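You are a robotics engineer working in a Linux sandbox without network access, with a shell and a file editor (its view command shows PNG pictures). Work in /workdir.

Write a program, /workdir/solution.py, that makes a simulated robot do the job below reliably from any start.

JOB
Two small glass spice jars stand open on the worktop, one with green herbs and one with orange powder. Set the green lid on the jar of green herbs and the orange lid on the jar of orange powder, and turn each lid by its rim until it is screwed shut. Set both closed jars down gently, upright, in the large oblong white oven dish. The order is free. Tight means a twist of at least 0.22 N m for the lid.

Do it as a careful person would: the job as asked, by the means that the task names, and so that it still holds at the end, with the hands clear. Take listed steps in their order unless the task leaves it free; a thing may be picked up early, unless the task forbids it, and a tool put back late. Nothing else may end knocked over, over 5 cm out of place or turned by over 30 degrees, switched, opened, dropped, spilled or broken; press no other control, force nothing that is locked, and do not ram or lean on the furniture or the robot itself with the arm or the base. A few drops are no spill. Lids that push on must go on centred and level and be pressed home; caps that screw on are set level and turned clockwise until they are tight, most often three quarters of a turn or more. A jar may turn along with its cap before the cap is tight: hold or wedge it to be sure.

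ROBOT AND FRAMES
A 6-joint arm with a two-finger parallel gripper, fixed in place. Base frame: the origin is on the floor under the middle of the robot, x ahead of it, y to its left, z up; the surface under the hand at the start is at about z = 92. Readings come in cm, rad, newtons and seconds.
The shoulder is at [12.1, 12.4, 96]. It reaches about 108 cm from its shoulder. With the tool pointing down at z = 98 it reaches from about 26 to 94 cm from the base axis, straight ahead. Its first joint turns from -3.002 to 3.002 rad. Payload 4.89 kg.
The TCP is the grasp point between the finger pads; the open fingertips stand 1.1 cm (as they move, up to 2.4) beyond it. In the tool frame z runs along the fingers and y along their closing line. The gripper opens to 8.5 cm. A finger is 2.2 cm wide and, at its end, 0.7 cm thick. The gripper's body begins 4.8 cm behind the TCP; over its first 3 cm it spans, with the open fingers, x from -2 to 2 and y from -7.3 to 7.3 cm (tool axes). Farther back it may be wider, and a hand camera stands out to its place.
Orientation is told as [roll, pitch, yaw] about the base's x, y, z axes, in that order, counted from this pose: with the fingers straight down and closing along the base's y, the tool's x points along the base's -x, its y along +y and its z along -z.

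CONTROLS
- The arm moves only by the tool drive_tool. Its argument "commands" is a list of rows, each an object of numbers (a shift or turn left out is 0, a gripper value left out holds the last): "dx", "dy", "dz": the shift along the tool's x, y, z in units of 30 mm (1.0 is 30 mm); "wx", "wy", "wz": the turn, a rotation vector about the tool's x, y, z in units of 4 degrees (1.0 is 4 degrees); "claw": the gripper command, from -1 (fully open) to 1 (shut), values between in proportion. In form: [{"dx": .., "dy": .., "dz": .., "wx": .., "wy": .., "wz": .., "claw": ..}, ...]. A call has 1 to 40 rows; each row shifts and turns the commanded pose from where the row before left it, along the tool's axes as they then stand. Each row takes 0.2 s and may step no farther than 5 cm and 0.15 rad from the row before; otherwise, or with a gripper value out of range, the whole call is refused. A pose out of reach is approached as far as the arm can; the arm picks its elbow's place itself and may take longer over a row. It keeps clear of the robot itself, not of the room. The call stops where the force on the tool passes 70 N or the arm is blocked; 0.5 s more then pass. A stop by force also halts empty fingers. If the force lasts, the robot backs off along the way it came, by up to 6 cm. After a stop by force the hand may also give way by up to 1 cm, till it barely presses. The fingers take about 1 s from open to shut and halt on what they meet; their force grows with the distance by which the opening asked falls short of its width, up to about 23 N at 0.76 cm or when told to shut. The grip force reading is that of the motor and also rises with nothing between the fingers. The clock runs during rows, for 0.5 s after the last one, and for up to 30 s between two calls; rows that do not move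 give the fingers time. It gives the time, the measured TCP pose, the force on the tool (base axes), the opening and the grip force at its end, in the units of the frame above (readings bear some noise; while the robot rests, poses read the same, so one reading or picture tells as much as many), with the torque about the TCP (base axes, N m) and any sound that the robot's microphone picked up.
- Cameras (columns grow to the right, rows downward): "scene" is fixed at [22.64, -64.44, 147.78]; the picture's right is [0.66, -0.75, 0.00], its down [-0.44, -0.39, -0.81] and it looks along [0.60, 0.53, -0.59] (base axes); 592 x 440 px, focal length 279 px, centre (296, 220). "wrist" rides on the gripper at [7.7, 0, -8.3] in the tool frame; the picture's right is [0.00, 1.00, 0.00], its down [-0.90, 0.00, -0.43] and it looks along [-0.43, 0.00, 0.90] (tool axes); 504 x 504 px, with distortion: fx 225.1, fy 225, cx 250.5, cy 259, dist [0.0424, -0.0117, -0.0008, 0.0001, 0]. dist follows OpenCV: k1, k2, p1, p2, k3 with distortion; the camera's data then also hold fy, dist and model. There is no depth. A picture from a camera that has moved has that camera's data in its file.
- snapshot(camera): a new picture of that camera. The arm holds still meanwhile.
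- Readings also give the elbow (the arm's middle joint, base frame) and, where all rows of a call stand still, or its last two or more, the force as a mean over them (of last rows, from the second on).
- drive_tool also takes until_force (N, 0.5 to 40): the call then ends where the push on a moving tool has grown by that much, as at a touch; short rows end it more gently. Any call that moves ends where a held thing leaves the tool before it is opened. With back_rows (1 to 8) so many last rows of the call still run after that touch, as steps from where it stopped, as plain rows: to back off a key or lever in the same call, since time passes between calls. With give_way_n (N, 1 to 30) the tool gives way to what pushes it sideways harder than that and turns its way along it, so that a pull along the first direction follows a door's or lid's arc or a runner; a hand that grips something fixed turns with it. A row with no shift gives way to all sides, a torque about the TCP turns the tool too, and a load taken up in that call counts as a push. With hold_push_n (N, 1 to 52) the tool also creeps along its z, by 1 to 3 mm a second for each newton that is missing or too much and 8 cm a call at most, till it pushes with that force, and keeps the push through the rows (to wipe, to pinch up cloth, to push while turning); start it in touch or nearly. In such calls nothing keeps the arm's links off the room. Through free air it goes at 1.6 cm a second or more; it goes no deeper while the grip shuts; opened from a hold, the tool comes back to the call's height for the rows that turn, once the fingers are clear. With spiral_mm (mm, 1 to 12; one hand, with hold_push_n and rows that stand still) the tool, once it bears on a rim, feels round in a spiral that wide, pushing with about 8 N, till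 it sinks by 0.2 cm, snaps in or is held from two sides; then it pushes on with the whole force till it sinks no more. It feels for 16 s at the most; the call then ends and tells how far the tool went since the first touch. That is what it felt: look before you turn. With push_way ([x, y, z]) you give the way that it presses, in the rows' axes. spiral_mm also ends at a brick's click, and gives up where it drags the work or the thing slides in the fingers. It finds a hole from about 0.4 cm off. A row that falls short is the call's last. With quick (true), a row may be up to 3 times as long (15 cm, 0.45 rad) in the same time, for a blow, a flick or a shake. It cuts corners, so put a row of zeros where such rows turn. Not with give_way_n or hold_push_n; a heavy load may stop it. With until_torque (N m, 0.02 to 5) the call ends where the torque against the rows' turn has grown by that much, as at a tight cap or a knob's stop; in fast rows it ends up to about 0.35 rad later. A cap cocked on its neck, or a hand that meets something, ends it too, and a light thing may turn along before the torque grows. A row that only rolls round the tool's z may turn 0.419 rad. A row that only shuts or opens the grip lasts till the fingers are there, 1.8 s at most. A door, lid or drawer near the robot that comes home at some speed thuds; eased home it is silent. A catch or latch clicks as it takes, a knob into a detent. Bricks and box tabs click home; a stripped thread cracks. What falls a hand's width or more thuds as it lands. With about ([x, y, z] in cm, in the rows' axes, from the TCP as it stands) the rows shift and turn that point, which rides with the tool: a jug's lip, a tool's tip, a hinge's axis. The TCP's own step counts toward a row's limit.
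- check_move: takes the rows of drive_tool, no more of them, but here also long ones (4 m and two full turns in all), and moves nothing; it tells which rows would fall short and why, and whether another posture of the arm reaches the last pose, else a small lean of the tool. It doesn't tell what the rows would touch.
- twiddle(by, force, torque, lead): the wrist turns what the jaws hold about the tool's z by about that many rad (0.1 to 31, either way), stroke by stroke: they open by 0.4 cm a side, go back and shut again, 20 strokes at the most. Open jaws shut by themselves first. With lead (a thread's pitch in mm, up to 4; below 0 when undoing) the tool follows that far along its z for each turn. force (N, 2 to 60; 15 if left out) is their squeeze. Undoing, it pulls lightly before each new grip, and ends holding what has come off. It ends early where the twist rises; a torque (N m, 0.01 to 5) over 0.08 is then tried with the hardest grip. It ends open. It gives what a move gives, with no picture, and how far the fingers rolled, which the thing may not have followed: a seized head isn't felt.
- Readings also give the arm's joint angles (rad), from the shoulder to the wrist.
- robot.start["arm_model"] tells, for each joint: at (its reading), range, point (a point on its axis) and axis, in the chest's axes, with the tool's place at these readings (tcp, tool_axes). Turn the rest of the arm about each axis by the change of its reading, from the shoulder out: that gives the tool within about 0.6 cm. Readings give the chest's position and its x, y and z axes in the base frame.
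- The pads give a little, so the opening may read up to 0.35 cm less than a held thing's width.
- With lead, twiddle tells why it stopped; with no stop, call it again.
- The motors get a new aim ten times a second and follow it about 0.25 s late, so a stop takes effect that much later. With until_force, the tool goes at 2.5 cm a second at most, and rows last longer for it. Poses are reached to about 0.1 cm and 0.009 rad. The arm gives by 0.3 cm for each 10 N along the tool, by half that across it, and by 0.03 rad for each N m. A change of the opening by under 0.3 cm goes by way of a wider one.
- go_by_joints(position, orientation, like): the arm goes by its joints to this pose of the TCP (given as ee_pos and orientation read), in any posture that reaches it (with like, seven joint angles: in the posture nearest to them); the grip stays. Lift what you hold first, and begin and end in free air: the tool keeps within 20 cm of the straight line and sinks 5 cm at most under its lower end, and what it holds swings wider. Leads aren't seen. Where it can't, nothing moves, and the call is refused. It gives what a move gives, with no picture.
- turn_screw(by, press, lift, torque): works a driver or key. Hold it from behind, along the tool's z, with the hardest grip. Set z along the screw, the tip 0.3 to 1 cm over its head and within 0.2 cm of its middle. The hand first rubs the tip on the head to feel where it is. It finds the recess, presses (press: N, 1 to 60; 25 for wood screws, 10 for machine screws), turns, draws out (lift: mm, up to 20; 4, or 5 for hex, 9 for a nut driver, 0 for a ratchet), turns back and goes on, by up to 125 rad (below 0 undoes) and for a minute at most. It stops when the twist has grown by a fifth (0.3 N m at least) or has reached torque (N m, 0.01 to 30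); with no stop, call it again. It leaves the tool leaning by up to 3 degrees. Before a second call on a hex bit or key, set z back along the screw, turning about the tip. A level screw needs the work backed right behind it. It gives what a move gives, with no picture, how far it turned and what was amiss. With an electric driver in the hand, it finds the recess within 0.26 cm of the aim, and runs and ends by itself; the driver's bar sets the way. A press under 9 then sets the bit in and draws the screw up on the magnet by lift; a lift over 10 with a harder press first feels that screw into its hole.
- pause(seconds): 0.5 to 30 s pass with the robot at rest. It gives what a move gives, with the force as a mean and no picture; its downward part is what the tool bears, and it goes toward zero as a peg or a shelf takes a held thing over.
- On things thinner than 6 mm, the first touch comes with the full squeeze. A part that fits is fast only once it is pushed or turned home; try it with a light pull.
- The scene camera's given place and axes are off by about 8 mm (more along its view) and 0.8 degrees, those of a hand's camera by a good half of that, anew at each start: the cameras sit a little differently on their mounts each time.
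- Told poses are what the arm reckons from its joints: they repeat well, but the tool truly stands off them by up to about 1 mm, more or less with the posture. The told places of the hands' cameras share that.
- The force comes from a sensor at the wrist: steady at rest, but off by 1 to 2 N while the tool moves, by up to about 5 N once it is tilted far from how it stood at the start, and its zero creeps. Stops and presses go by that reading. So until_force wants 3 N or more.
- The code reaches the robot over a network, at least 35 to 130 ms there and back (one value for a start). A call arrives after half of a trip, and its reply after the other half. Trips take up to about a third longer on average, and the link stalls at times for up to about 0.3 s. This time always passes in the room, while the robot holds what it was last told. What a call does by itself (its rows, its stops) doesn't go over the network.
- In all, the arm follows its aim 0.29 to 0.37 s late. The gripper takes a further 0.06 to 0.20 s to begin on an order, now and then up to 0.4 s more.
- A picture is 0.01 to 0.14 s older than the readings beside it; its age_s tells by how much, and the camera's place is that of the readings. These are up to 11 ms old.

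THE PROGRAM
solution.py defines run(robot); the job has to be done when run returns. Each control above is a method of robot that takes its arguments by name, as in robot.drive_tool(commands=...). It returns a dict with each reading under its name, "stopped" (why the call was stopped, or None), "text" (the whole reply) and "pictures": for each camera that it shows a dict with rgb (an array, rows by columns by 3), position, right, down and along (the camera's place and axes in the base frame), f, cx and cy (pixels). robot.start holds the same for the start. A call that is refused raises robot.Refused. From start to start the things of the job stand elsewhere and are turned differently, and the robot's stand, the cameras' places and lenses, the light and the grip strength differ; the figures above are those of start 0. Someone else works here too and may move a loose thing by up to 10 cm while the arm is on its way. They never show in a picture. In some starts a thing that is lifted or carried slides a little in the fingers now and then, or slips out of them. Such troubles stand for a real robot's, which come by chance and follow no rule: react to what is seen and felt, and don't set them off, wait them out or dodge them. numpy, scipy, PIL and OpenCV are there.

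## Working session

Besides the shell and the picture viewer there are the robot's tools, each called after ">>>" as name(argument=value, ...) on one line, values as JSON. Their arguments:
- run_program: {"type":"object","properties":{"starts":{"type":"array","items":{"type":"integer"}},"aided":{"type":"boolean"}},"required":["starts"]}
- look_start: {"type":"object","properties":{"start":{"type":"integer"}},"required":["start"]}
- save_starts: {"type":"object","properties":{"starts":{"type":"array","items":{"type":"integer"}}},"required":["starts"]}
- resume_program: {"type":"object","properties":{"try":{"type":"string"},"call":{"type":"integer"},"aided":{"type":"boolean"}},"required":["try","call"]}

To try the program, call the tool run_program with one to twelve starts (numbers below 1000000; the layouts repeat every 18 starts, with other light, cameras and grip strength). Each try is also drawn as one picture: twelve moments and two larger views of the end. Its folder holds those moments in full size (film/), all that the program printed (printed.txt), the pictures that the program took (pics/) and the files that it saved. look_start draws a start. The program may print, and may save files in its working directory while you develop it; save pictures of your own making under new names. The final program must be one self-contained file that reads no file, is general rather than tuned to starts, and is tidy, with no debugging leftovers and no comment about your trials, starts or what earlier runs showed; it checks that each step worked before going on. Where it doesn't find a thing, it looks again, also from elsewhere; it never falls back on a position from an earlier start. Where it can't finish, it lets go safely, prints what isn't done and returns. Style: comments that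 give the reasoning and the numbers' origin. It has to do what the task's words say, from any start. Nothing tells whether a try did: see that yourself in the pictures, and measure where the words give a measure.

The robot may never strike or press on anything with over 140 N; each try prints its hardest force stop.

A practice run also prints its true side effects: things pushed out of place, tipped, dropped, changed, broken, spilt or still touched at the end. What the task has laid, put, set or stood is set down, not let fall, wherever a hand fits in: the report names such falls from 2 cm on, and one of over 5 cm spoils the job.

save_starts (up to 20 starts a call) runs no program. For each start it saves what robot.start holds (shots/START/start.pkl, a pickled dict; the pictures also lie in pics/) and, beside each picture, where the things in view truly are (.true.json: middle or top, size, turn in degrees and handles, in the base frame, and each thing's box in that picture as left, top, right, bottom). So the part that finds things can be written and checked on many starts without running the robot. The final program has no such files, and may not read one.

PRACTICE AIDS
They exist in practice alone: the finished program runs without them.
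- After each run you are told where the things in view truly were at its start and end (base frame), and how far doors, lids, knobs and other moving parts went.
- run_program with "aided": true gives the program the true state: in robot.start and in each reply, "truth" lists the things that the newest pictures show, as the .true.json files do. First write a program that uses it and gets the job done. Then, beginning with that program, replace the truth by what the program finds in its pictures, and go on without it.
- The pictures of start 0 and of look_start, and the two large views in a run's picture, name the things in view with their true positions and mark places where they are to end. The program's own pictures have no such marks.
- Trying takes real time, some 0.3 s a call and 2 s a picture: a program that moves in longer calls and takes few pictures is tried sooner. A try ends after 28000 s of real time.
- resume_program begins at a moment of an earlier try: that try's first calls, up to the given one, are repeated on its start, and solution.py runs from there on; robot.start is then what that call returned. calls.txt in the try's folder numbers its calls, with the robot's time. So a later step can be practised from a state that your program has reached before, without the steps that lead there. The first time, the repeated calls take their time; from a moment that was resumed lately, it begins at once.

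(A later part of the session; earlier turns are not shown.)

```bash
cd /workdir && sed -n 420,900p src.py
```

```text
def fit_lid(views, tint, centre, axis, leeway, tilt_leeway=0.0):
    """Fit a lid's outline to the patch of its tint in each view. The rows of leeway are the shifts
    by which the centre may stray. Gives the centre, the axis and the misfit in pixels."""
    directions = heading(np.linspace(0, 2 * np.pi, 24, endpoint=False))[:, :2].T

    def rims(middle, top):      # it is a little tapered, and its top edge is rounded
        return np.concatenate([cylinder(middle + level * top, top, radius, 0, 1)
                               for level, radius in ((-0.9, 1.92), (0.7, 1.88), (0.9, 1.7))])

    outlines = []
    for view in views:
        labels, _ = ndimage.label(ndimage.binary_opening(view.mask(tint), np.ones((2, 2))))
        expected = np.zeros(labels.shape, np.uint8)
        cv2.fillConvexPoly(expected, cv2.convexHull(np.int32(view.project(rims(centre, axis)))), 1)
        overlap = np.bincount(labels[expected > 0], minlength=2)[1:]
        if overlap.max() > 0.1 * expected.sum():
            pixels = np.argwhere(labels == overlap.argmax() + 1)[:, ::-1]
            outlines.append((view, (pixels @ directions).max(0) + 0.3))
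    if not outlines:
        return centre, axis, np.inf

    def placed(change):
        return centre + change[3:] @ leeway, unit(axis + change[:3] * tilt_leeway)

    def misses(change):
        points = rims(*placed(change))
        return np.concatenate([(view.project(points) @ directions).max(0) - extent
                               for view, extent in outlines])

    change = np.zeros(3 + len(leeway))
    for tolerance in (4.0, 1.0):    # the second round disregards what is hidden or merged
        change = least_squares(lambda c: np.r_[tolerance * np.arctan(misses(c) / tolerance), c],
                               change).x
    return *placed(change), np.median(np.abs(misses(change)))


def fit_bore(view, tint, spot):
    """The middle of the contents' disc, seen from above through the neck; None if not round."""
    low, high, _ = TINTS[tint]
    strength = view.chroma @ np.float32(heading(np.radians(low + high) / 2)[:2])
    spokes = heading(np.linspace(0, 2 * np.pi, 48, endpoint=False))
    radii = np.arange(0.4, 2.2, 0.02)
    for _ in range(4):
        profiles = view.sample(strength, spot + spokes[:, None] * radii[:, None])
        halfway = (np.median(profiles[:, :10]) + np.median(profiles.min(1))) / 2
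        edges = radii[np.argmax(profiles < halfway, 1)]
        fit = least_squares(lambda c: spokes[:, :2] @ c[:2] + c[2] - edges, [0, 0, BORE_RADIUS],
                            loss='cauchy', f_scale=0.05)
        spot = spot + at_height(fit.x, 0)
    return spot if abs(fit.x[2] - BORE_RADIUS) < 0.2 and np.median(np.abs(fit.fun)) < 0.06 else None


def rim_contrast(views, dish):
    """How much brighter the views are just inside the dish's outline than just outside it, from
    -1 to 1, and how many points of the outline they show."""
    sides = ([((u, s * DISH_HALF[1]), (0, s)) for u in np.arange(-12, 13) for s in (-1, 1)]
             + [((s * DISH_HANDLE, v), (s, 0)) for v in np.arange(-4, 4.1, 0.5) for s in (-1, 1)])
    edge, outward = np.array(sides, float).transpose(1, 0, 2)
    pairs = dish.world([edge - 0.3 * outward, edge + 0.3 * outward], DISH_RIM - 0.1)
    total = count = 0.0
    for view in views:
        inner, outer = view.sample(view.bright, pairs)
        seen = view.sample(view.clear, pairs).min(0)
        total += seen @ np.tanh((inner - outer) / 0.25)
        count += seen.sum()
    return total / max(count, 1), count


def find_dish(views):
    """The dish, by a white oblong of its size with a sharp rim; None if there is none."""
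    plane = CELLS + (DISH_RIM - 1 - TABLE) * UP
    white = seen = 0
    for view in views:
        # Porcelain is brighter than wood and, even in the shade, less red.
        whiteness = np.clip((view.bright - 3 * view.chroma[..., 0] - 0.25) / 0.15, -1, 1)
        white = white + view.sample(whiteness * view.clear, plane)
        seen = seen + view.sample(view.clear, plane)
    white = np.float32(white / np.maximum(seen, 1))
    patch, guesses = grid(np.zeros(3), 22, 1), []
    for angle in np.radians(np.arange(0, 180, 6)):
        shape = Dish(np.zeros(3), angle)
        template = np.float32(2 * shape.covers(patch) - 1) * shape.covers(patch, 5)
        score = cv2.filter2D(white, -1, template, borderType=cv2.BORDER_CONSTANT)
        guesses.append((score.max(), angle, plane.reshape(-1, 3)[score.argmax()]))
    _, angle, centre = max(guesses, key=lambda guess: guess[0])

    def placed(change):     # the turn is counted in cm at the handles
        return Dish(Dish(centre, angle).world(change[:2], 0), angle + change[2] / DISH_HANDLE)

    def cost(change):
        return -rim_contrast(views, placed(change))[0]

    # The white patch is vaguest along the dish, where the handles blur its ends.
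    along, across = np.arange(-4.8, 4.9, 0.6), np.arange(-1.8, 1.9, 0.6)
    start = np.array(min(itertools.product(along, across, across), key=cost))
    simplex = start + np.r_[np.zeros((1, 3)), 0.4 * np.eye(3)]
    best = minimize(cost, start, method='Nelder-Mead',
                    options=dict(initial_simplex=simplex, xatol=0.02))
    return placed(best.x) if -best.fun > 0.55 else None


def clutter_and_room(bare, seen):
    """Points that fill whatever else stands on the worktop, and the points of the worktop that
    lie 6 cm or more within its edges."""
    # A round part of the map is used, lest its border be taken for an edge of the worktop.
    wood = CELLS[bare & (level_distance(CELLS, MAP_MIDDLE) < MAP_REACH)]

    def edge(angle):
        """The straight line across this heading that has most wood before it and least beyond:
        about how long it is, and how far the cells lie within it."""
        along = (wood - MAP_MIDDLE) @ heading(angle)
        counts, bounds = np.histogram(along, np.arange(-MAP_REACH, MAP_REACH + 7))
        bands = np.convolve(counts, np.ones(3) / 3, 'valid')
        length = bands[:-3] - 2 * bands[3:]
        return length.max(), bounds[length.argmax() + 3] - (CELLS - MAP_MIDDLE) @ heading(angle)

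    # The worktop's edges are square to each other, and beyond them is the floor. A side that
    # shows over less than 25 cm is hidden or out of sight.
    sides = max(([edge(angle) for angle in np.radians(np.arange(first, 360, 90))]
                 for first in range(90)), key=lambda edges: sum(e[0] for e in edges))
    inside = np.min([np.where(length > 25, depth, np.inf) for length, depth in sides], 0)
    foreign = ndimage.binary_opening((inside > 1) & seen & ~bare, np.ones((4, 4)))
    foreign = CELLS[ndimage.distance_transform_edt(~foreign) <= CLUTTER_OVERHANG]
    columns = [foreign + (z - TABLE) * UP for z in np.arange(CLUTTER_TOP, TABLE, -2.0)]
    return np.concatenate(columns), CELLS[(inside > 6) & ndimage.binary_dilation(bare, None, 4)]


# ============================================================================================
# Moving
# ============================================================================================

@dataclass(eq=False)
class Grasp:
    """How a thing sits in the fingers: its centre in the tool's axes, and its pitch about the
    closing line less the tool's lean."""
    thing: Thing
    offset: np.ndarray
    tilt: float
    firm: bool = True       # False once it has slid by more than can be gauged

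    def centre(self, pose):
        return pose.position + pose.axes @ self.offset

    def axis(self, pose):
        pitch = pose.lean + self.tilt
        return np.sin(pitch) * heading(pose.yaw) + np.cos(pitch) * UP

    def pose(self, centre, yaw, pitch=0.0):
        """The tool's pose that brings the thing to this centre and pitch."""
        pose = Pose(centre, yaw, wrap(pitch - self.tilt))
        return pose.shifted(-pose.axes @ self.offset)


class Arm:
    def __init__(self, robot):
        self.robot, self.reading, self.grasp = robot, robot.start, None

    @property
    def pose(self):
        _, lean, yaw = self.reading['orientation']
        yaw += 2 * np.pi * round((self.reading['joint angles'][0] - self.roll - yaw) / (2 * np.pi))
        return Pose(np.array(self.reading['ee_pos'], float), yaw, lean)

    @property
    def roll(self):
        return self.reading['joint angles'][-1]

    @property
    def opening(self):
        return self.reading['opening']

    def drive(self, rows, **options):
        """Run rows; True if the force or torque that was asked for ended them."""
        try:
            self.reading = self.robot.drive_tool(commands=rows, **options)
        except self.robot.Refused as refusal:
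            raise Setback(f'a move was refused: {refusal}') from refusal
        if self.grasp:
            thing = self.grasp.thing
            thing.centre, thing.axis = self.grasp.centre(self.pose), self.grasp.axis(self.pose)
            if self.opening < thing.radius or 'left the tool' in (self.reading['stopped'] or ''):
                self.grasp, thing.fallen = None, True
                raise Setback(f'the {thing.name} slipped out of the fingers')
            if self.grasp.firm and self.opening < 2 * thing.radius - PAD_GIVE:
                self.mistrust()
        if self.reading['stopped'] and not {'until_force', 'until_torque'} & set(options):
            raise Setback(f"the arm was stopped: {self.reading['stopped']}")
        return bool(self.reading['stopped'])

    def mistrust(self):
        """The held thing has slid far down. Till it is set down, it is taken to hang by its top."""
        self.grasp.offset = self.grasp.offset - self.pose.axes.T @ (DEEP_SLIDE * UP)
        self.grasp.firm = False
        raise Setback(f'the {self.grasp.thing.name} has slid in the fingers')

    def move(self, goal, step=None, **options):
        """Go straight to goal, by step a row: 20 cm/s with empty fingers, else 12."""
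        while True:
            path = self.pose.line_to(goal, step or (2.5 if self.grasp else 4.0), 0.12)
            position, axes = self.pose.position, tool_axes(self.reading['orientation'])
            rows = []
            for pose in path[:40]:
                shift = axes.T @ (pose.position - position) / 3
                turn = np.degrees(Rotation.from_matrix(axes.T @ pose.axes).as_rotvec()) / 4
                rows.append(dict(zip(('dx', 'dy', 'dz', 'wx', 'wy', 'wz'),
                                     np.r_[shift, turn].tolist())))
                position, axes = pose.position, pose.axes
            stopped = self.drive(rows, **options)
            if stopped or len(path) <= 40:
                return stopped

    def feel(self, goal):
        """Creep toward goal; True on a touch. At 0.75 cm/s the arm's lag adds some 7 N."""
        return self.move(goal, 0.15, until_force=TOUCH)

    def approach(self, goal):
        """Go to goal through what should be free air, and back off if it isn't."""
        start = self.pose
        if self.move(goal, 0.5, until_force=1.5 * TOUCH):
            self.move(start)
            raise Setback('something was in the way')

    def weigh(self, pose, times=3):
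        """The mean load on the hand at pose. The sensor's zero differs by up to 1 N between a rise
        and a descent, and by 0.3 N from one descent to the next, so the hand comes down anew for
        each reading."""
        loads = []
        for _ in range(times):
            self.move(pose.shifted(0.6 * UP), 1.0)
            self.move(pose, 0.3)
            self.drive([{}] * 4)
            loads.append(-self.reading['mean force'][2])
        return np.mean(loads)

    def bears_jar(self, pose, before, expected):
        """Whether the load at pose is a jar's weight more than before. One reading is enough
        to confirm what is expected; it takes four clear ones to refute it."""
        if (self.weigh(pose, 1) - before > JAR_WEIGHT / 2) == expected:
            return expected
        return self.weigh(pose, 4) - before > JAR_WEIGHT * (1 / 3 if expected else 2 / 3)

    def open(self, width):
        self.grasp = None
        if abs(self.opening - width) > 0.2:
            self.drive([{'claw': 1 - 2 * width / FULL_OPENING}])

    def grip(self, radius):
        """Shut the fingers on something round. A lid that sits askew is up to 0.4 cm wider."""
        self.drive([{'claw': 1.0}])
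        if not -PAD_GIVE < self.opening - 2 * radius < 0.45:
            raise Setback(f'the fingers closed to {self.opening:.1f} cm, not {2 * radius:.1f}')

    def balls(self, pose, opening):
        """Centres and radii of balls round the wrist, the hand, its camera and what it holds.
        The first two are the pads' ends."""
        half = opening / 2
        local = [(0, side * y, z, r) for y, z, r in (
            (half + 0.3, PINCH, 1.1), (half + 0.7, -0.8, 1.4), (half + 1.7, -3.2, 1.7),
            (5.4, -6.3, 2.0)) for side in (-1, 1)]
        local += [(0, 0, -8, 3.8), (0, 0, -13, 4), (0, 0, -19, 4.5), (0, 0, -TOOL_LENGTH, 6),
                  (-4.8, 0, -11, 2.3)] + [(CAMERA_ARM, y, -9, 2) for y in (-2, 2)]
        local = np.array(local)
        centres = [pose.position + local[:, :3] @ pose.axes.T, pose.posture()[2]]
        radii = [local[:, 3], [6.5, 6.5]]
        if self.grasp:
            thing = self.grasp.thing
            centres.append(cylinder(self.grasp.centre(pose), self.grasp.axis(pose),
                                    thing.radius, thing.height, 4, 8))
            radii.append(np.zeros(32))
        return np.concatenate(centres), np.concatenate(radii)


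# ============================================================================================
# The job
# ============================================================================================

# Survey stations as distance and bearing from the shoulder, and yaw less bearing. The camera's
# wide side lies along the arm; looking both ways across it shows the mount's error twice over.
SURVEY = [(64, 0.15, -1.4), (68, -0.2, -1.4), (64, -0.6, -1.4), (66, -0.45, 0.0),
          (64, -0.95, 1.4), (68, -0.6, 1.4), (64, -0.25, 1.4)]
WIDER_SURVEY = [(62, 0.3, 1.4), (55, 0.7, 0.7), (42, 0.0, 0.0), (42, -0.8, 0.0),
                (58, -1.4, -0.7), (62, -1.0, -1.4)]
SURVEY_HEIGHT = TABLE + 32
SEARCH_HEIGHT = TABLE + 26
CLOSE_HEIGHT = TABLE + 15.2     # the fingertips, or a held lid, just clear all that stands about
MARGIN = 2.0                    # round the moving hand; it also covers a slide in the fingers
HOVER = MARGIN + 0.5            # under what is carried: more than a slide that goes unnoticed
SPARE = 2.4                     # the fingers open by this much more than a thing is wide
REGRIP_OPENING = 2 * LID_RADIUS + 1.6
MAX_LEAN = np.radians(50)       # beyond this the hand's camera or its body meets the worktop

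# A lid drops over the neck within about 0.1 cm; these shifts cover 0.4 cm round the first try.
HOPS = [np.zeros(3)] + [radius * heading(angle) for radius, count in ((0.15, 6), (0.3, 10))
                        for angle in np.linspace(0, 2 * np.pi, count, endpoint=False)]

# Strokes as the push, in shares of the grip force, degrees a row, and rows. The worktop holds a
# jar against 0.0068 N m for each N of push, and the pads pass on about 1.4 times the grip force.
# Short brisk strokes take a lid further than a steady turn under the same push.
BRISK_STROKES = [(share, 23, 2) for share in (1.1, 1.25, 1.3, 1.4, 1.45)]
BRACED_STROKES = [(1.3, 23, 2), (1.4, 23, 2), (1.35, 12, 8), (1.45, 23, 2)]
PROVING_STROKE = (1.35, 6, 10)
SHOVE = 0.15        # the arm gives this much for 10 N across: it keeps the dish at its slide
DISH_SHIFT = 1.3    # for each jar; the dish has to end within 5 cm of its place


class Job:
    def __init__(self, robot):
        self.robot, self.arm = robot, Arm(robot)
        self.mount = np.zeros(6)
        self.camera_offset = np.array([CAMERA_ARM, 0.0, 0.0])
        self.jars = [Jar('orange powder', Lid('orange')), Jar('green herbs', Lid('green'))]
        self.dish = None
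        self.clutter = self.room = np.empty((0, 3))
        self.blocked = []       # places where something unseen was in the way

    @property
    def loose(self):
        """The things that have been found and stand or lie about."""
        things = self.jars + [jar.lid for jar in self.jars if not jar.lidded]
        held = self.arm.grasp and self.arm.grasp.thing
        return [thing for thing in things if thing.centre is not None and thing is not held]

    def ground(self, point):
        return DISH_FLOOR if self.dish and self.dish.covers(point) else TABLE

    # ---- Finding the way -------------------------------------------------------------------

    def obstacles(self, without=()):
        parts = [thing for thing in self.loose + [self.dish] if thing and thing not in without]
        return cKDTree(np.concatenate([self.clutter] + [part.points() for part in parts]))

    def gap(self, pose, obstacles, opening=None):
        """The least distance between the hand at pose and anything else. The pads and what they
        hold are meant to go down to the worktop, so their distance from that doesn't count."""
        centres, radii = self.arm.balls(pose, opening or self.arm.opening)
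        over_table = (centres[:, 2] - radii - TABLE)[2:][radii[2:] > 0]
        return min(np.min(obstacles.query(centres)[0] - radii), over_table.min() + 1)

    def travel(self, goal):
        """Up, across and down to goal, no higher than needed: what slips then falls least."""
        start, obstacles = self.arm.pose, self.obstacles()
        lowest = max(start.position[2], goal.position[2])
        for z in lowest + np.arange(25):
            first, last = start.at(z).pulled_in(), goal.at(z).pulled_in()
            gaps = np.array([self.gap(pose, obstacles)
                             for pose in [first] + first.line_to(last, 1.0, 0.15)])
            # Out of a tight place, and into one, it is enough that the gap widens steadily.
            ramp = 0.1 * np.arange(len(gaps))
            if np.all(gaps >= np.minimum(gaps[0] + ramp, gaps[-1] + ramp[::-1]).clip(max=MARGIN)):
                break
        if z > start.position[2] + 0.3:
            self.arm.move(first)
        self.arm.move(last)
        if goal.position[2] >= CLOSE_HEIGHT - 0.1 and z > goal.position[2] + 0.3:
            self.arm.move(goal)
        elif np.linalg.norm(goal.position - last.position) > 0.3:
            self.arm.approach(goal)

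    def rise(self, z):
        pose = self.arm.pose
        if pose.position[2] < z:
            self.arm.move(pose.at(z).pulled_in())

    def free_spots(self, near, farthest=72):
        """Places with room for the open hand all round, the nearest first. They lie where the
        arm reaches with ease and off the line on which the dish would be loaded."""
        spots = self.room[np.all(np.round(self.room[:, :2]) % 3 == 0, 1)]     # one in 3 by 3 cm
        away = level_distance(spots, SHOULDER)
        spots = spots[(away > 45) & (away < farthest) & ~self.dish.covers(spots)]
        room = cKDTree(self.obstacles().data[:, :2]).query(spots[:, :2])[0]
        # Each cm that is missing from 9 cm of room counts like 10 cm more of the way.
        return spots[np.argsort(level_distance(spots, near) + 10 * np.maximum(9 - room, 0))[:16]]

    # ---- Looking ---------------------------------------------------------------------------

    def snapshot(self):
        view = View(self.robot.snapshot(camera='wrist')['pictures']['wrist'], self.mount)
        if len(self.room):
            view.balance(self.room[~self.dish.covers(self.room, 4)])
        pose = self.arm.pose
        self.camera_offset = pose.axes.T @ (view.camera()[0] - pose.position)
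        if self.arm.grasp:
            self.gauge(view)
            view.hide(self.arm.grasp.thing.points())
        return view

    def look(self, for_dish=False):
        """A new view, with all that has been moved since the last one put right. Unless the dish
        is what matters, it is trusted where the view shows too little of its rim."""
        view, pose = self.snapshot(), self.arm.pose
        for thing in self.loose:
            patch = grid(thing.spot, 1.0, 0.5)
            if (view.sample(view.clear, grid(thing.spot, 3, 1)).min() > 0.99
                    and view.sample(view.mask(thing.tint), patch).mean() < 0.1):
                spot = vote([view], thing.tint, thing.spot, 14, [thing.spot[2]])
                if spot is not None:
                    thing.centre = thing.centre + spot - thing.spot
        contrast, count = rim_contrast([view], self.dish)
        if contrast < 0.45 and (for_dish or count > 30):
            self.search_dish()
            self.travel(pose)
        return view

    def gauge(self, view):
        """Measure how a held lid, or the lid of a held jar, sits in the fingers."""
        grasp, pose = self.arm.grasp, self.arm.pose
        thing = grasp.thing
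        if not grasp.firm or (isinstance(thing, Jar) and not thing.lidded):
            return
        # One view tells depth poorly, so a slide straight down is tried first.
        for leeway in (np.array([UP, 0.05 * pose.axes[:, 1]]), ANY_WAY):
            spot, _, misfit = fit_lid([view], thing.tint, thing.spot, thing.axis, leeway)
            if misfit < 1.2:
                grasp.offset = grasp.offset + pose.axes.T @ (spot - thing.spot)
                thing.centre = grasp.centre(pose)
                return

    def visit(self, stations):
        """Views from these survey stations."""
        views = []
        for distance, angle, twist in stations:
            place = at_height(SHOULDER + distance * heading(angle), SURVEY_HEIGHT)
            self.travel(Pose(place, angle + twist))
            views.append(self.snapshot())
        return views

    def survey(self):
        """Correct the camera's mount, find all the things and map what else stands about."""
        self.arm.open(FULL_OPENING)
        views = self.visit(SURVEY)
        calibrate(views, self.mount)
        things = self.jars + [jar.lid for jar in self.jars]
        for more in ([], WIDER_SURVEY):
            views += self.visit(more)
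            bare, _ = bare_worktop(views)
            for view in views:
                view.balance(CELLS[bare])
            self.dish = self.dish or find_dish(views)
            for thing in things:
                level = TABLE + thing.height / 2
                spot = vote(views, thing.tint, MAP_MIDDLE, MAP_REACH, [level + thing.mark])
                if spot is not None:
                    thing.centre = at_height(spot, level)
            if self.dish and len(self.loose) == len(things):
                break
        if self.dish is None:
            raise Stuck('the oven dish was not found')
        for view, part in itertools.product(views, self.loose + [self.dish]):
            view.hide(part.points())
        self.clutter, self.room = clutter_and_room(*bare_worktop(views))
        # From one height alone a shift of the camera is hard to tell from a tilt.
        close = self.look_round(self.free_spots(self.arm.pose.position)[0], CLOSE_HEIGHT)
        calibrate(views[:len(SURVEY)] + close, self.mount)

    def look_round(self, point, z=SEARCH_HEIGHT):
        """Three views of a place from above. Rolling the wrist alone moves the camera by 13 cm,
        enough to tell heights."""
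        views, rolls = [], [-2.1, 0.0, 2.1]
        for roll in rolls if self.arm.roll < 0 else rolls[::-1]:
            self.travel(Pose(at_height(point, z), yaw_for_roll(point, roll)).pulled_in())
            views.append(self.snapshot())
        return views

    def search_dish(self):
        """Find the dish anew, from views that show it whole: a part of its rim fits anywhere
        along that side."""
        dish = (find_dish(self.look_round(self.dish.centre))
                or find_dish(self.visit(SURVEY + WIDER_SURVEY)))
        if dish is None:
            raise Stuck('the oven dish was not found')
        self.dish = dish

    def search(self, thing):
        """Find a thing that isn't where it was, and how it stands or lies: first near its last
        place, then all over the worktop."""
        if thing.centre is not None and self.locate(self.look_round(thing.centre), thing):
            return
        views = self.visit(SURVEY + WIDER_SURVEY)
        spot = vote(views, thing.tint, MAP_MIDDLE, MAP_REACH, TABLE + np.arange(1, 11, 1.5))
        if spot is not None:
```

```bash
cd /workdir && sed -n 900,1450p src.py
```

```text
        if spot is not None:
            thing.centre = spot
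        if spot is None or not self.locate(self.look_round(spot), thing):
            raise Stuck(f'the {thing.name} was not found')

    def locate(self, views, thing):
        """Take a thing's place, height and axis from several views; False if they don't show it."""
        levels = TABLE + np.arange(0.8, 12, 0.8)
        spot = vote(views, thing.tint, thing.centre, 24, levels)
        if spot is None:
            return False
        axis = UP
        if isinstance(thing, Lid):
            guesses = [UP, *heading(np.radians([0, 45, 90, 135]))]
            spot, axis, _ = min((fit_lid(views, thing.tint, spot, guess, ANY_WAY, 0.3)
                                 for guess in guesses), key=lambda fit: fit[2])
            axis = UP if abs(axis[2]) > 0.7 else unit(at_height(axis, 0))
            thing.top_known &= not thing.fallen or spot[2] > TABLE + SEATED - 1
        elif thing.lidded:
            spot, _, _ = fit_lid(views, thing.tint, spot, UP, ANY_WAY, 0.5)
            rise = (spot[2] - self.ground(spot) - JAR_RADIUS) / (CLOSED - JAR_RADIUS)
            if rise < 0.85:
                body = vote(views, thing.contents, spot, 9, levels)
                if body is None:
                    return False
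                rise = rise if rise > 0.15 else 0.0     # its top may rest on the dish's rim
                axis = unit(at_height(spot - body, 0)) * np.sqrt(1 - rise ** 2) + rise * UP
                spot, _, _ = fit_lid(views, thing.tint, spot, axis, ANY_WAY)
        elif spot[2] - self.ground(spot) < 4:
            raise Stuck(f'the open {thing.name} has fallen over')
        thing.axis, thing.fallen = axis, False
        thing.centre = spot - thing.mark * axis
        resting = self.ground(thing.centre) + thing.half_extent
        if thing.centre[2] < resting + (1.0 if isinstance(thing, Lid) else 3.0):
            thing.centre = at_height(thing.centre, resting)
        return True

    def vantage(self, point, yaw):
        """A pose, with about this yaw, that has the camera straight above point."""
        poses = [Pose(at_height(point, CLOSE_HEIGHT), y) for y in [yaw, *all_yaws(point)]]
        poses = [pose.shifted(-at_height(pose.axes @ self.camera_offset, 0)) for pose in poses]
        return min((pose for pose in poses if pose.reachable(np.inf)), key=lambda pose:
                   abs(pose.yaw - yaw) + 5 * max(pose.posture()[0] - SPAN, 0)).pulled_in()

    def pinpoint(self, view, thing):
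        """Where one view shows the thing's spot, and whether its outline could be fitted."""
        spot = vote([view], thing.tint, thing.spot, 13, [thing.spot[2]])
        if spot is None:
            return None, False
        if isinstance(thing, Jar) and not thing.lidded:
            bore = fit_bore(view, thing.tint, spot)
            return (spot, False) if bore is None else (bore, True)
        fitted, _, misfit = fit_lid([view], thing.tint, spot, thing.axis, LEVEL_WAYS)
        return (fitted, True) if misfit < 1.5 else (spot, False)

    def find(self, thing, yaw):
        """Measure a thing's place from straight above, where its height doesn't matter."""
        for _ in range(5):
            aim = thing.spot
            self.travel(self.vantage(aim, yaw))
            spot, fitted = self.pinpoint(self.look(), thing)
            if spot is None:
                self.search(thing)
                continue
            thing.centre = thing.centre + spot - thing.spot
            if level_distance(spot, aim) < (1.0 if fitted else 0.35):
                return
        raise Setback(f'the {thing.name} could not be made out')

    # ---- Picking and putting ---------------------------------------------------------------

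    def grasp_pose(self, thing, yaw, lean):
        """The pads' lowest corner stays 0.2 cm above what the thing rests on. A jar is held over
        its middle, low enough for a slide to be harmless."""
        drop = (TIP - PINCH) * np.cos(lean) + PAD_HALF * abs(np.sin(lean)) + 0.2
        # A lid on its edge is held where the pads will clear the worktop once it lies flat.
        along = 0.6 if isinstance(thing, Jar) else drop - LID_HEIGHT / 2
        pinch = thing.centre + along * thing.axis
        pinch[2] = max(pinch[2], thing.centre[2] - thing.half_extent + drop)
        pose = Pose(pinch, yaw, lean)
        return pose.shifted(-PINCH * pose.axes[:, 2])

    @staticmethod
    def above(pose, thing):
        """pose, raised till the fingertips are 1.2 cm over the thing."""
        lowest = TIP * np.cos(pose.lean) + PAD_HALF * abs(np.sin(pose.lean))
        return pose.at(thing.centre[2] + thing.half_extent + lowest + 1.2)

    def plan_grasp(self, thing):
        """The roomiest grasp in reach. An upright thing is taken from straight above where that
        can be done. Any other is taken with a lean that leaves room to lean as far the other
        way, which turns it by a quarter."""
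        yaws = all_yaws(thing.centre)
        if np.sin(thing.tilt) > 0.2:     # the closing line has to cross its axis
            along = np.arctan2(thing.axis[1], thing.axis[0]) + np.pi * np.arange(-2, 3)
            yaws = along[(along > yaws.min() - 0.5) & (along < yaws.max() + 0.5)]
        obstacles, options = self.obstacles([thing]), []
        for yaw in yaws:
            pitch = np.arctan2(thing.axis @ heading(yaw), thing.axis[2])
            wanted = np.array([pitch / 2] if abs(pitch) < 2 else [-np.pi / 4, np.pi / 4])
            for lean in [*wanted, *np.radians([0, -15, 15, -30, 30])]:
                pose = self.grasp_pose(thing, yaw, lean)
                if pose.reachable() and self.above(pose, thing).reachable():
                    gap = self.gap(pose, obstacles, 2 * thing.radius + SPARE)
                    miss = np.min(np.abs(wanted - lean))
                    options.append((-min(gap, 2.5) + 3 * max(0.3 - gap, 0) + 2 * (miss > 0.01)
                                    + miss + 0.08 * abs(yaw - self.arm.pose.yaw), pose))
        if not options:
            raise Stuck(f'the {thing.name} is out of reach')
        return min(options, key=lambda option: option[0])[1]

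    def pick(self, thing):
        """Lift a thing a little; True if a jar's weight came along."""
        self.arm.open(2 * thing.radius + SPARE)
        for _ in range(3):
            self.find(thing, self.plan_grasp(thing).yaw)
            pose, found = self.plan_grasp(thing), thing.spot
            self.travel(self.above(pose, thing))
            if thing.tilt > 0.3:    # from here a lying jar may hide its own lid
                break
            # A last look: it may have been moved meanwhile. Seen askew, the contents of an open
            # jar seem up to 2 cm off.
            spot, fitted = self.pinpoint(self.look(), thing)
            if spot is not None and level_distance(spot, found) < (0.7 if fitted else 2.2):
                break
        else:
            raise Setback(f'the {thing.name} does not stay where it was seen')
        self.arm.approach(pose)
        empty = self.arm.weigh(pose)
        self.arm.grip(thing.radius)
        held = self.arm.pose
        pitch = np.arctan2(thing.axis @ heading(pose.yaw), thing.axis[2])
        offset = held.axes.T @ (thing.centre - held.position) * [1, 0, 1]   # the pads centre it
        self.arm.grasp = Grasp(thing, offset, wrap(pitch - pose.lean))
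        heavy = self.arm.bears_jar(pose.shifted(MARGIN * UP), empty, isinstance(thing, Jar))
        if isinstance(thing, Jar) and not heavy:    # it has stayed on its foot
            self.arm.mistrust()
        return heavy

    def plan_put(self, spots):
        """A pose that rests the held thing on one of the spots, the earlier the better, and as
        near to upright as the tool's lean allows."""
        grasp, obstacles, options = self.arm.grasp, self.obstacles(), []
        pitch = next(p for p in (0, np.pi / 2, -np.pi / 2, np.pi)
                     if abs(wrap(p - grasp.tilt)) <= MAX_LEAN)
        thing = grasp.thing
        level = thing.radius if abs(np.sin(pitch)) > 0.5 else thing.height / 2
        for rank, spot in enumerate(spots):
            blocked = sum(max(6 - level_distance(spot, place), 0) for place in self.blocked)
            for yaw in all_yaws(spot):
                pose = grasp.pose(at_height(spot, self.ground(spot) + level), yaw, pitch)
                # What isn't upright yet needs room for the leaning hand that will turn it.
                poses = [pose, replace(pose, lean=np.sign(pitch) * np.pi / 4)] if pitch else [pose]
                if all(p.reachable() and p.at(CLOSE_HEIGHT).reachable() for p in poses):
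                    gap = min(self.gap(p, obstacles, 2 * thing.radius + SPARE) for p in poses)
                    options.append((-min(gap, 2.5) + 3 * max(0.3 - gap, 0) + 0.1 * rank + blocked
                                    + 0.2 * abs(yaw - self.arm.pose.yaw), pose))
        if not options:
            raise Setback(f'there is no place in reach for the {thing.name}')
        return min(options, key=lambda option: option[0])[1]

    def put(self, spots):
        """Set the held thing down on one of the spots, and take the hand off it."""
        thing, pose = self.arm.grasp.thing, self.plan_put(spots)
        try:
            self.travel(pose.shifted(HOVER * UP))
        except Setback:
            if self.arm.grasp:
                self.blocked.append(pose.position)
            raise
        self.lower(pose.shifted(-(1.0 + DEEP_SLIDE) * UP))
        self.arm.open(2 * thing.radius + SPARE)
        thing.settle()
        thing.centre = at_height(thing.centre, self.ground(thing.centre) + thing.half_extent)
        self.arm.move(self.above(replace(pose, position=self.arm.pose.position), thing), 1.5)

    def lower(self, lowest):
        """Lower what is held till it rests. A second touch at the same height shows that the
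        first was no jolt of the sensor."""
        touches = [np.inf]
        while len(touches) < 5 and (len(touches) < 3 or touches[-2] - touches[-1] > 0.15):
            if not self.arm.feel(lowest):
                raise Setback(f'the {self.arm.grasp.thing.name} found nothing to stand on')
            touches.append(self.arm.pose.position[2])

    def fetch(self, thing):
        """Bring a thing to a free place well within reach."""
        self.pick(thing)
        self.put(self.free_spots(thing.centre, 72 if thing.tilt < 0.3 else 64))

    def feel_for_top(self, lid):
        """Tell which side of a flat lid is up: shut fingers sink into one that lies open."""
        self.find(lid, self.arm.pose.yaw)
        pose = self.plan_grasp(lid)
        pose = pose.shifted(at_height(lid.centre - pose.position - TIP * pose.axes[:, 2], 0))
        self.arm.open(0.0)
        self.travel(self.above(pose, lid))
        covered = self.arm.feel(self.above(pose, lid).shifted(-(1.2 + LID_HEIGHT / 2) * UP))
        self.arm.move(self.above(pose, lid))
        lid.axis, lid.top_known = UP if covered else -UP, True

    def set_upright(self, thing):
        """Turn a thing that has fallen back on its foot, a quarter turn at a time."""
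        for _ in range(6):
            if thing.fallen or thing.centre is None:
                self.search(thing)
            if isinstance(thing, Lid) and not thing.top_known and np.sin(thing.tilt) < 0.3:
                self.feel_for_top(thing)
            if thing.tilt < 0.3:
                return
            self.fetch(thing)
        raise Setback(f'the {thing.name} could not be set upright')

    # ---- Closing a jar ---------------------------------------------------------------------

    def lid_pose(self, point, yaw, turned=np.inf):
        """The upright hand round the lid of a jar at point, with the fingertips 0.3 cm short of
        the lid's lower edge and so well clear of the jar's shoulder."""
        level = max(SEATED - PITCH * turned / (2 * np.pi), CLOSED)
        return Pose(at_height(point, self.ground(point) + level - LID_HEIGHT / 2 + 0.3 + TIP), yaw)

    def workable(self, point, jar):
        """Whether the hand can press and turn all round over a jar that stands at point."""
        obstacles = self.obstacles([jar, jar.lid])
        poses = [self.lid_pose(point, yaw) for yaw in all_yaws(point)[::2]]
        return poses[0].reachable(WORK_SPAN) and all(
            self.gap(pose, obstacles, REGRIP_OPENING) > 0.5 for pose in poses)

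    def seat(self, jar):
        """Set the held lid on the jar. On the glass rim it stops 1.1 cm higher than on the
        thread; it is then lifted and tried a little to the side, since pushing it across
        would tip the jar. A lid that sits right catches, so that a light pull lifts the jar."""
        for tries in (HOPS[:7], HOPS, HOPS):
            yaw = yaw_for_roll(jar.centre, WOUND_BACK)
            self.find(jar, yaw)
            if not self.workable(jar.centre, jar):
                raise Setback(f'the {jar.name} has been moved to where it cannot be closed')
            seated = at_height(jar.centre, self.ground(jar.centre) + SEATED)
            hover = self.arm.grasp.pose(seated + 3.0 * UP, yaw)
            self.travel(hover)
            lid_alone = self.arm.weigh(hover)
            for hop in tries:
                over = self.arm.grasp.pose(seated + hop + 1.7 * UP, yaw)
                self.arm.move(over, 0.5)
                touched = self.arm.feel(over.shifted(-2.6 * UP))
                high = jar.lid.centre[2] - seated[2]
                # The height alone would mislead if the lid has slid in the fingers.
                dropped_on = touched and high < 0.55
                if self.arm.bears_jar(self.arm.pose.shifted(0.6 * UP), lid_alone, dropped_on):
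                    return
                if not touched or high > 1.6:
                    break
            self.rise(CLOSE_HEIGHT)
        jar.lid.top_known = False
        raise Setback(f'the {jar.lid.name} does not go on')

    def grip_lid(self, jar, yaw):
        """Take the lid on its jar by the rim, be the hand round it already or elsewhere."""
        pose = self.lid_pose(jar.centre, yaw, jar.turned)
        if np.linalg.norm(self.arm.pose.position - pose.position) < 1.5:
            self.loosen()
            self.arm.move(pose)
        else:
            self.arm.open(2 * LID_RADIUS + SPARE)
            self.find(jar, yaw)
            pose = self.lid_pose(jar.centre, yaw, jar.turned)
            self.travel(self.above(pose, jar))
            self.arm.approach(pose)
        self.arm.grip(LID_RADIUS)

    def loosen(self):
        """Open the fingers round a lid. Any push is eased first, lest the jar be flicked away."""
        if self.arm.opening < REGRIP_OPENING - 0.5:
            self.arm.drive([{}] * 4, hold_push_n=2)
            self.arm.open(REGRIP_OPENING)

    def press_and_turn(self, jar, push, degrees, rows, torque=None, shove=np.zeros(3)):
        """Push on the gripped lid, with a level shift of shove, and turn it clockwise by degrees
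        a row. True if it took this torque, which ends the turn."""
        dx, dy, _ = (self.arm.pose.axes.T @ shove / 3 / 4).tolist()
        self.arm.drive([{'dx': dx, 'dy': dy}] * 4, hold_push_n=push)
        # The stop counts from the twist that the stroke before has left.
        left = np.clip(self.arm.reading['moment'][2], 0, 0.08)
        stop = {'until_torque': float(torque - left)} if torque else {}
        took = self.arm.drive([{'wz': degrees / 4}] * rows, hold_push_n=push, **stop)
        jar.centre = at_height(self.arm.pose.position, jar.centre[2])
        return took

    def run_down(self, jar):
        """Turn the seated lid till it bites. A push of 20 N holds the jar against 0.14 N m."""
        for _ in range(3):
            self.grip_lid(jar, yaw_for_roll(jar.centre, WOUND_BACK))
            if self.arm.opening > 2 * LID_RADIUS + 0.1:
                break
            roll = self.arm.roll
            rows = int(np.degrees(ROLL_LIMIT - roll) / 14)
            bites = self.press_and_turn(jar, 20, 14, rows, 0.12)
            jar.turned += self.arm.roll - roll
            if bites and jar.turned > np.pi:    # a stop within half a turn is only a jolt
                jar.closed = True
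                return
        jar.count_lid(False)        # it sits askew, and has to come off again
        raise Setback(f'the {jar.lid.name} does not screw down')

    def stroke(self, jar, share, degrees, rows, **options):
        """A stroke on the closed lid, under a push of this share of the grip force. The pads
        creep down the lid meanwhile, and are set back before they come to rest on the glass."""
        def sunk():
            return self.lid_pose(jar.centre, 0).position[2] - self.arm.pose.position[2]

        if sunk() > 0.35 or self.arm.roll + np.radians(degrees * rows) > ROLL_LIMIT:
            self.grip_lid(jar, yaw_for_roll(jar.centre, -1.8))
        push = min(share * self.arm.reading['finger_force'], MAX_PUSH)
        return self.press_and_turn(jar, push, degrees, rows, **options) and sunk() < 1.0

    def tighten(self, jar, strokes, inward=np.zeros(3)):
        """Work the gripped lid with these strokes, and prove it with a slow one. A braced jar is
        shoved inward before each, till the dish has given way as far as it may."""
        start = jar.centre

        def shove():
            return SHOVE * inward * ((jar.centre - start) @ inward < DISH_SHIFT)

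        for stroke in strokes:
            self.stroke(jar, *stroke, shove=shove())
        jar.tight = any(self.stroke(jar, *PROVING_STROKE, torque=PROOF, shove=shove())
                        for _ in range(3))

    def last_strokes(self):
        """Each round of strokes gains a little more, so a weak grip makes up to three."""
        lacking = STRONG_GRIP - self.arm.reading['finger_force']
        return BRACED_STROKES * int(np.clip(np.ceil(lacking / 4), 1, 3))

    def brace_spots(self, jar):
        """Places beside the dish's long sides, the best first. Near the middle of a side the
        dish resists most and doesn't turn."""
        options = []
        for u, side in itertools.product((0, -2, 2, -4, 4, -7, 7), (-1, 1)):
            spot = self.dish.world([u, side * (DISH_HALF[1] + JAR_RADIUS + 1.5)], TABLE)
            if level_distance(self.room, spot).min() < 1.5 and self.workable(spot, jar):
                room = self.obstacles([jar, self.dish]).query(spot + UP)[0]
                options.append((abs(u) + 0.1 * level_distance(spot, jar.centre)
                                + 5 * max(6 - room, 0), spot))
        return [spot for _, spot in sorted(options, key=lambda option: option[0])]

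    def brace(self, jar):
        """Tighten with the jar pressed against the outside of the dish's rim. The dish slides at
        about 7 N, and the friction of that much adds some 0.05 N m to what holds the jar."""
        self.carry_to_dish(jar, lambda: self.brace_spots(jar))
        inward = -np.sign(self.dish.local(jar.centre)[1]) * heading(self.dish.angle + np.pi / 2)
        self.grip_lid(jar, yaw_for_roll(jar.centre, WOUND_BACK))
        pose = self.arm.pose
        self.arm.move(pose.shifted(0.3 * UP), 0.3)
        touched = self.arm.feel(pose.shifted(0.3 * UP + 3 * inward))
        self.arm.feel(self.arm.pose.shifted(-1.0 * UP))
        jar.centre = start = at_height(self.arm.pose.position, jar.centre[2])
        if not touched:
            raise Setback('the dish is not where it was seen')
        self.tighten(jar, self.last_strokes(), inward)
        self.dish.centre = self.dish.centre + inward * max((jar.centre - start) @ inward - 0.2, 0)

    def cap(self, jar):
        """Bring the jar to where it can be closed, and set its lid on it."""
        lid = jar.lid
        self.set_upright(jar)
        self.set_upright(lid)
        on_top = lid.centre[2] > jar.centre[2]      # it may sit right there, or askew
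        if not on_top and not self.workable(jar.centre, jar):
            self.fetch(jar)
        if not self.pick(lid) or not on_top:
            if on_top or abs(self.arm.grasp.tilt) > 0.1:    # it isn't square in the fingers
                self.put(self.free_spots(lid.centre))
                self.pick(lid)
            self.seat(jar)
        self.lower(self.arm.pose.shifted(-3.0 * UP))
        self.arm.open(REGRIP_OPENING)
        jar.centre = at_height(lid.centre, jar.centre[2])
        jar.count_lid(True)

    # ---- Into the dish ---------------------------------------------------------------------

    def stowed(self, jar):
        return (jar.placed and not jar.fallen and jar.tilt < 0.3
                and self.dish.covers(jar.centre, -JAR_RADIUS))

    def dish_spots(self):
        """Places on the dish's floor, well off its walls; 10 cm apart leaves room for the hand."""
        places = [(5, 0), (-5, 0), (8, 0), (-8, 0), (0, 0)] + list(
            itertools.product((-8, -4, 0, 4, 8), (-3.5, 3.5)))
        return self.dish.world(places, DISH_FLOOR)

    def carry_to_dish(self, jar, spots):
        """Put the jar on one of spots(), which go with the dish, wherever that is by then."""
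        self.pick(jar)
        for _ in range(3):
            pose, dish = self.plan_put(spots()), self.dish
            over_rim = DISH_RIM + HOVER - self.ground(pose.position)
            self.travel(pose.shifted(over_rim * UP).pulled_in())
            self.look(for_dish=True)
            if self.dish is dish or level_distance(self.dish.centre, dish.centre) < 2:
                break
        self.put(spots())

    # ---- All together ----------------------------------------------------------------------

    def free_hand(self):
        """Set down what is still held, open and get clear."""
        if self.arm.grasp:
            thing = self.arm.grasp.thing
            self.rise(self.arm.pose.position[2] + MARGIN)
            self.put(self.free_spots(thing.centre))
        elif self.arm.reading['ft_force'][2] > TOUCH:
            self.loosen()
        self.arm.open(max(self.arm.opening, 2 * JAR_RADIUS + SPARE))
        self.rise(CLOSE_HEIGHT)

    def advance(self, jar):
        """Do what is left to do for this jar."""
        if not jar.lidded:
            self.cap(jar)
        if not jar.closed:
            self.run_down(jar)
            self.tighten(jar, BRISK_STROKES)
            jar.tightened = jar.tight and self.arm.reading['finger_force'] > STRONG_GRIP
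            self.free_hand()
        jar.placed = False
        self.set_upright(jar)
        if not jar.tightened:
            if self.brace_spots(jar):
                self.brace(jar)
            else:
                self.grip_lid(jar, yaw_for_roll(jar.centre, WOUND_BACK))
                self.tighten(jar, self.last_strokes())
            jar.tightened = True
            self.free_hand()
        self.carry_to_dish(jar, self.dish_spots)
        jar.placed = True

    def attend(self, jar):
        """Work on a jar till it is in the dish; False if that can't be done."""
        for _ in range(8):
            try:
                self.free_hand()
                self.advance(jar)
                return True
            except Setback as setback:
                print(f'Trying again: {setback}.')
            except Stuck as reason:
                print(f'Giving up on the {jar.name}: {reason}.')
                break
        return False

    def inspect(self, jars):
        """See afresh where the dish is and how the jars stand."""
        self.arm.open(FULL_OPENING)
        views = self.look_round(self.dish.centre)
        self.dish = find_dish(views) or self.dish
        for jar in jars:
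            jar.fallen = not self.locate(views, jar)

    def do(self):
        self.survey()
        # The nearer jar goes first, which clears the way to the other.
        jars = sorted(self.jars, key=lambda jar: np.inf if jar.centre is None
                      else level_distance(jar.centre, SHOULDER))
        for _ in range(3):
            jars = [jar for jar in jars if self.stowed(jar) or self.attend(jar)]
            self.free_hand()
            self.inspect(jars)
            if all(self.stowed(jar) for jar in jars):
                break

    def retire(self):
        """Leave the hand empty, open and well above everything. What finds no free place is
        let go on whatever bears it."""
        for last_resort in (False, False, True, True):
            try:
                if last_resort and self.arm.grasp:
                    self.lower(self.arm.pose.at(TABLE))
                    self.arm.open(FULL_OPENING)
                self.free_hand()
                self.rise(SEARCH_HEIGHT)
                return
            except Setback as setback:
                print(f'While clearing the hand: {setback}.')

    def report(self):
        for jar in self.jars:
            missing = [step for step, done in (
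                ('its lid is not screwed on', jar.closed),
                (f'its lid was not felt to take {TIGHT} N m', jar.tight),
                ('it does not stand in the dish', self.dish and self.stowed(jar))) if not done]
            print(f"The {jar.name} is {'NOT DONE: ' + '; '.join(missing) if missing else 'done'}.")


def run(robot):
    job = Job(robot)
    try:
        job.do()
    except (Setback, Stuck) as trouble:
        print(f'Stopping: {trouble}.')
    job.retire()
    job.report()
```

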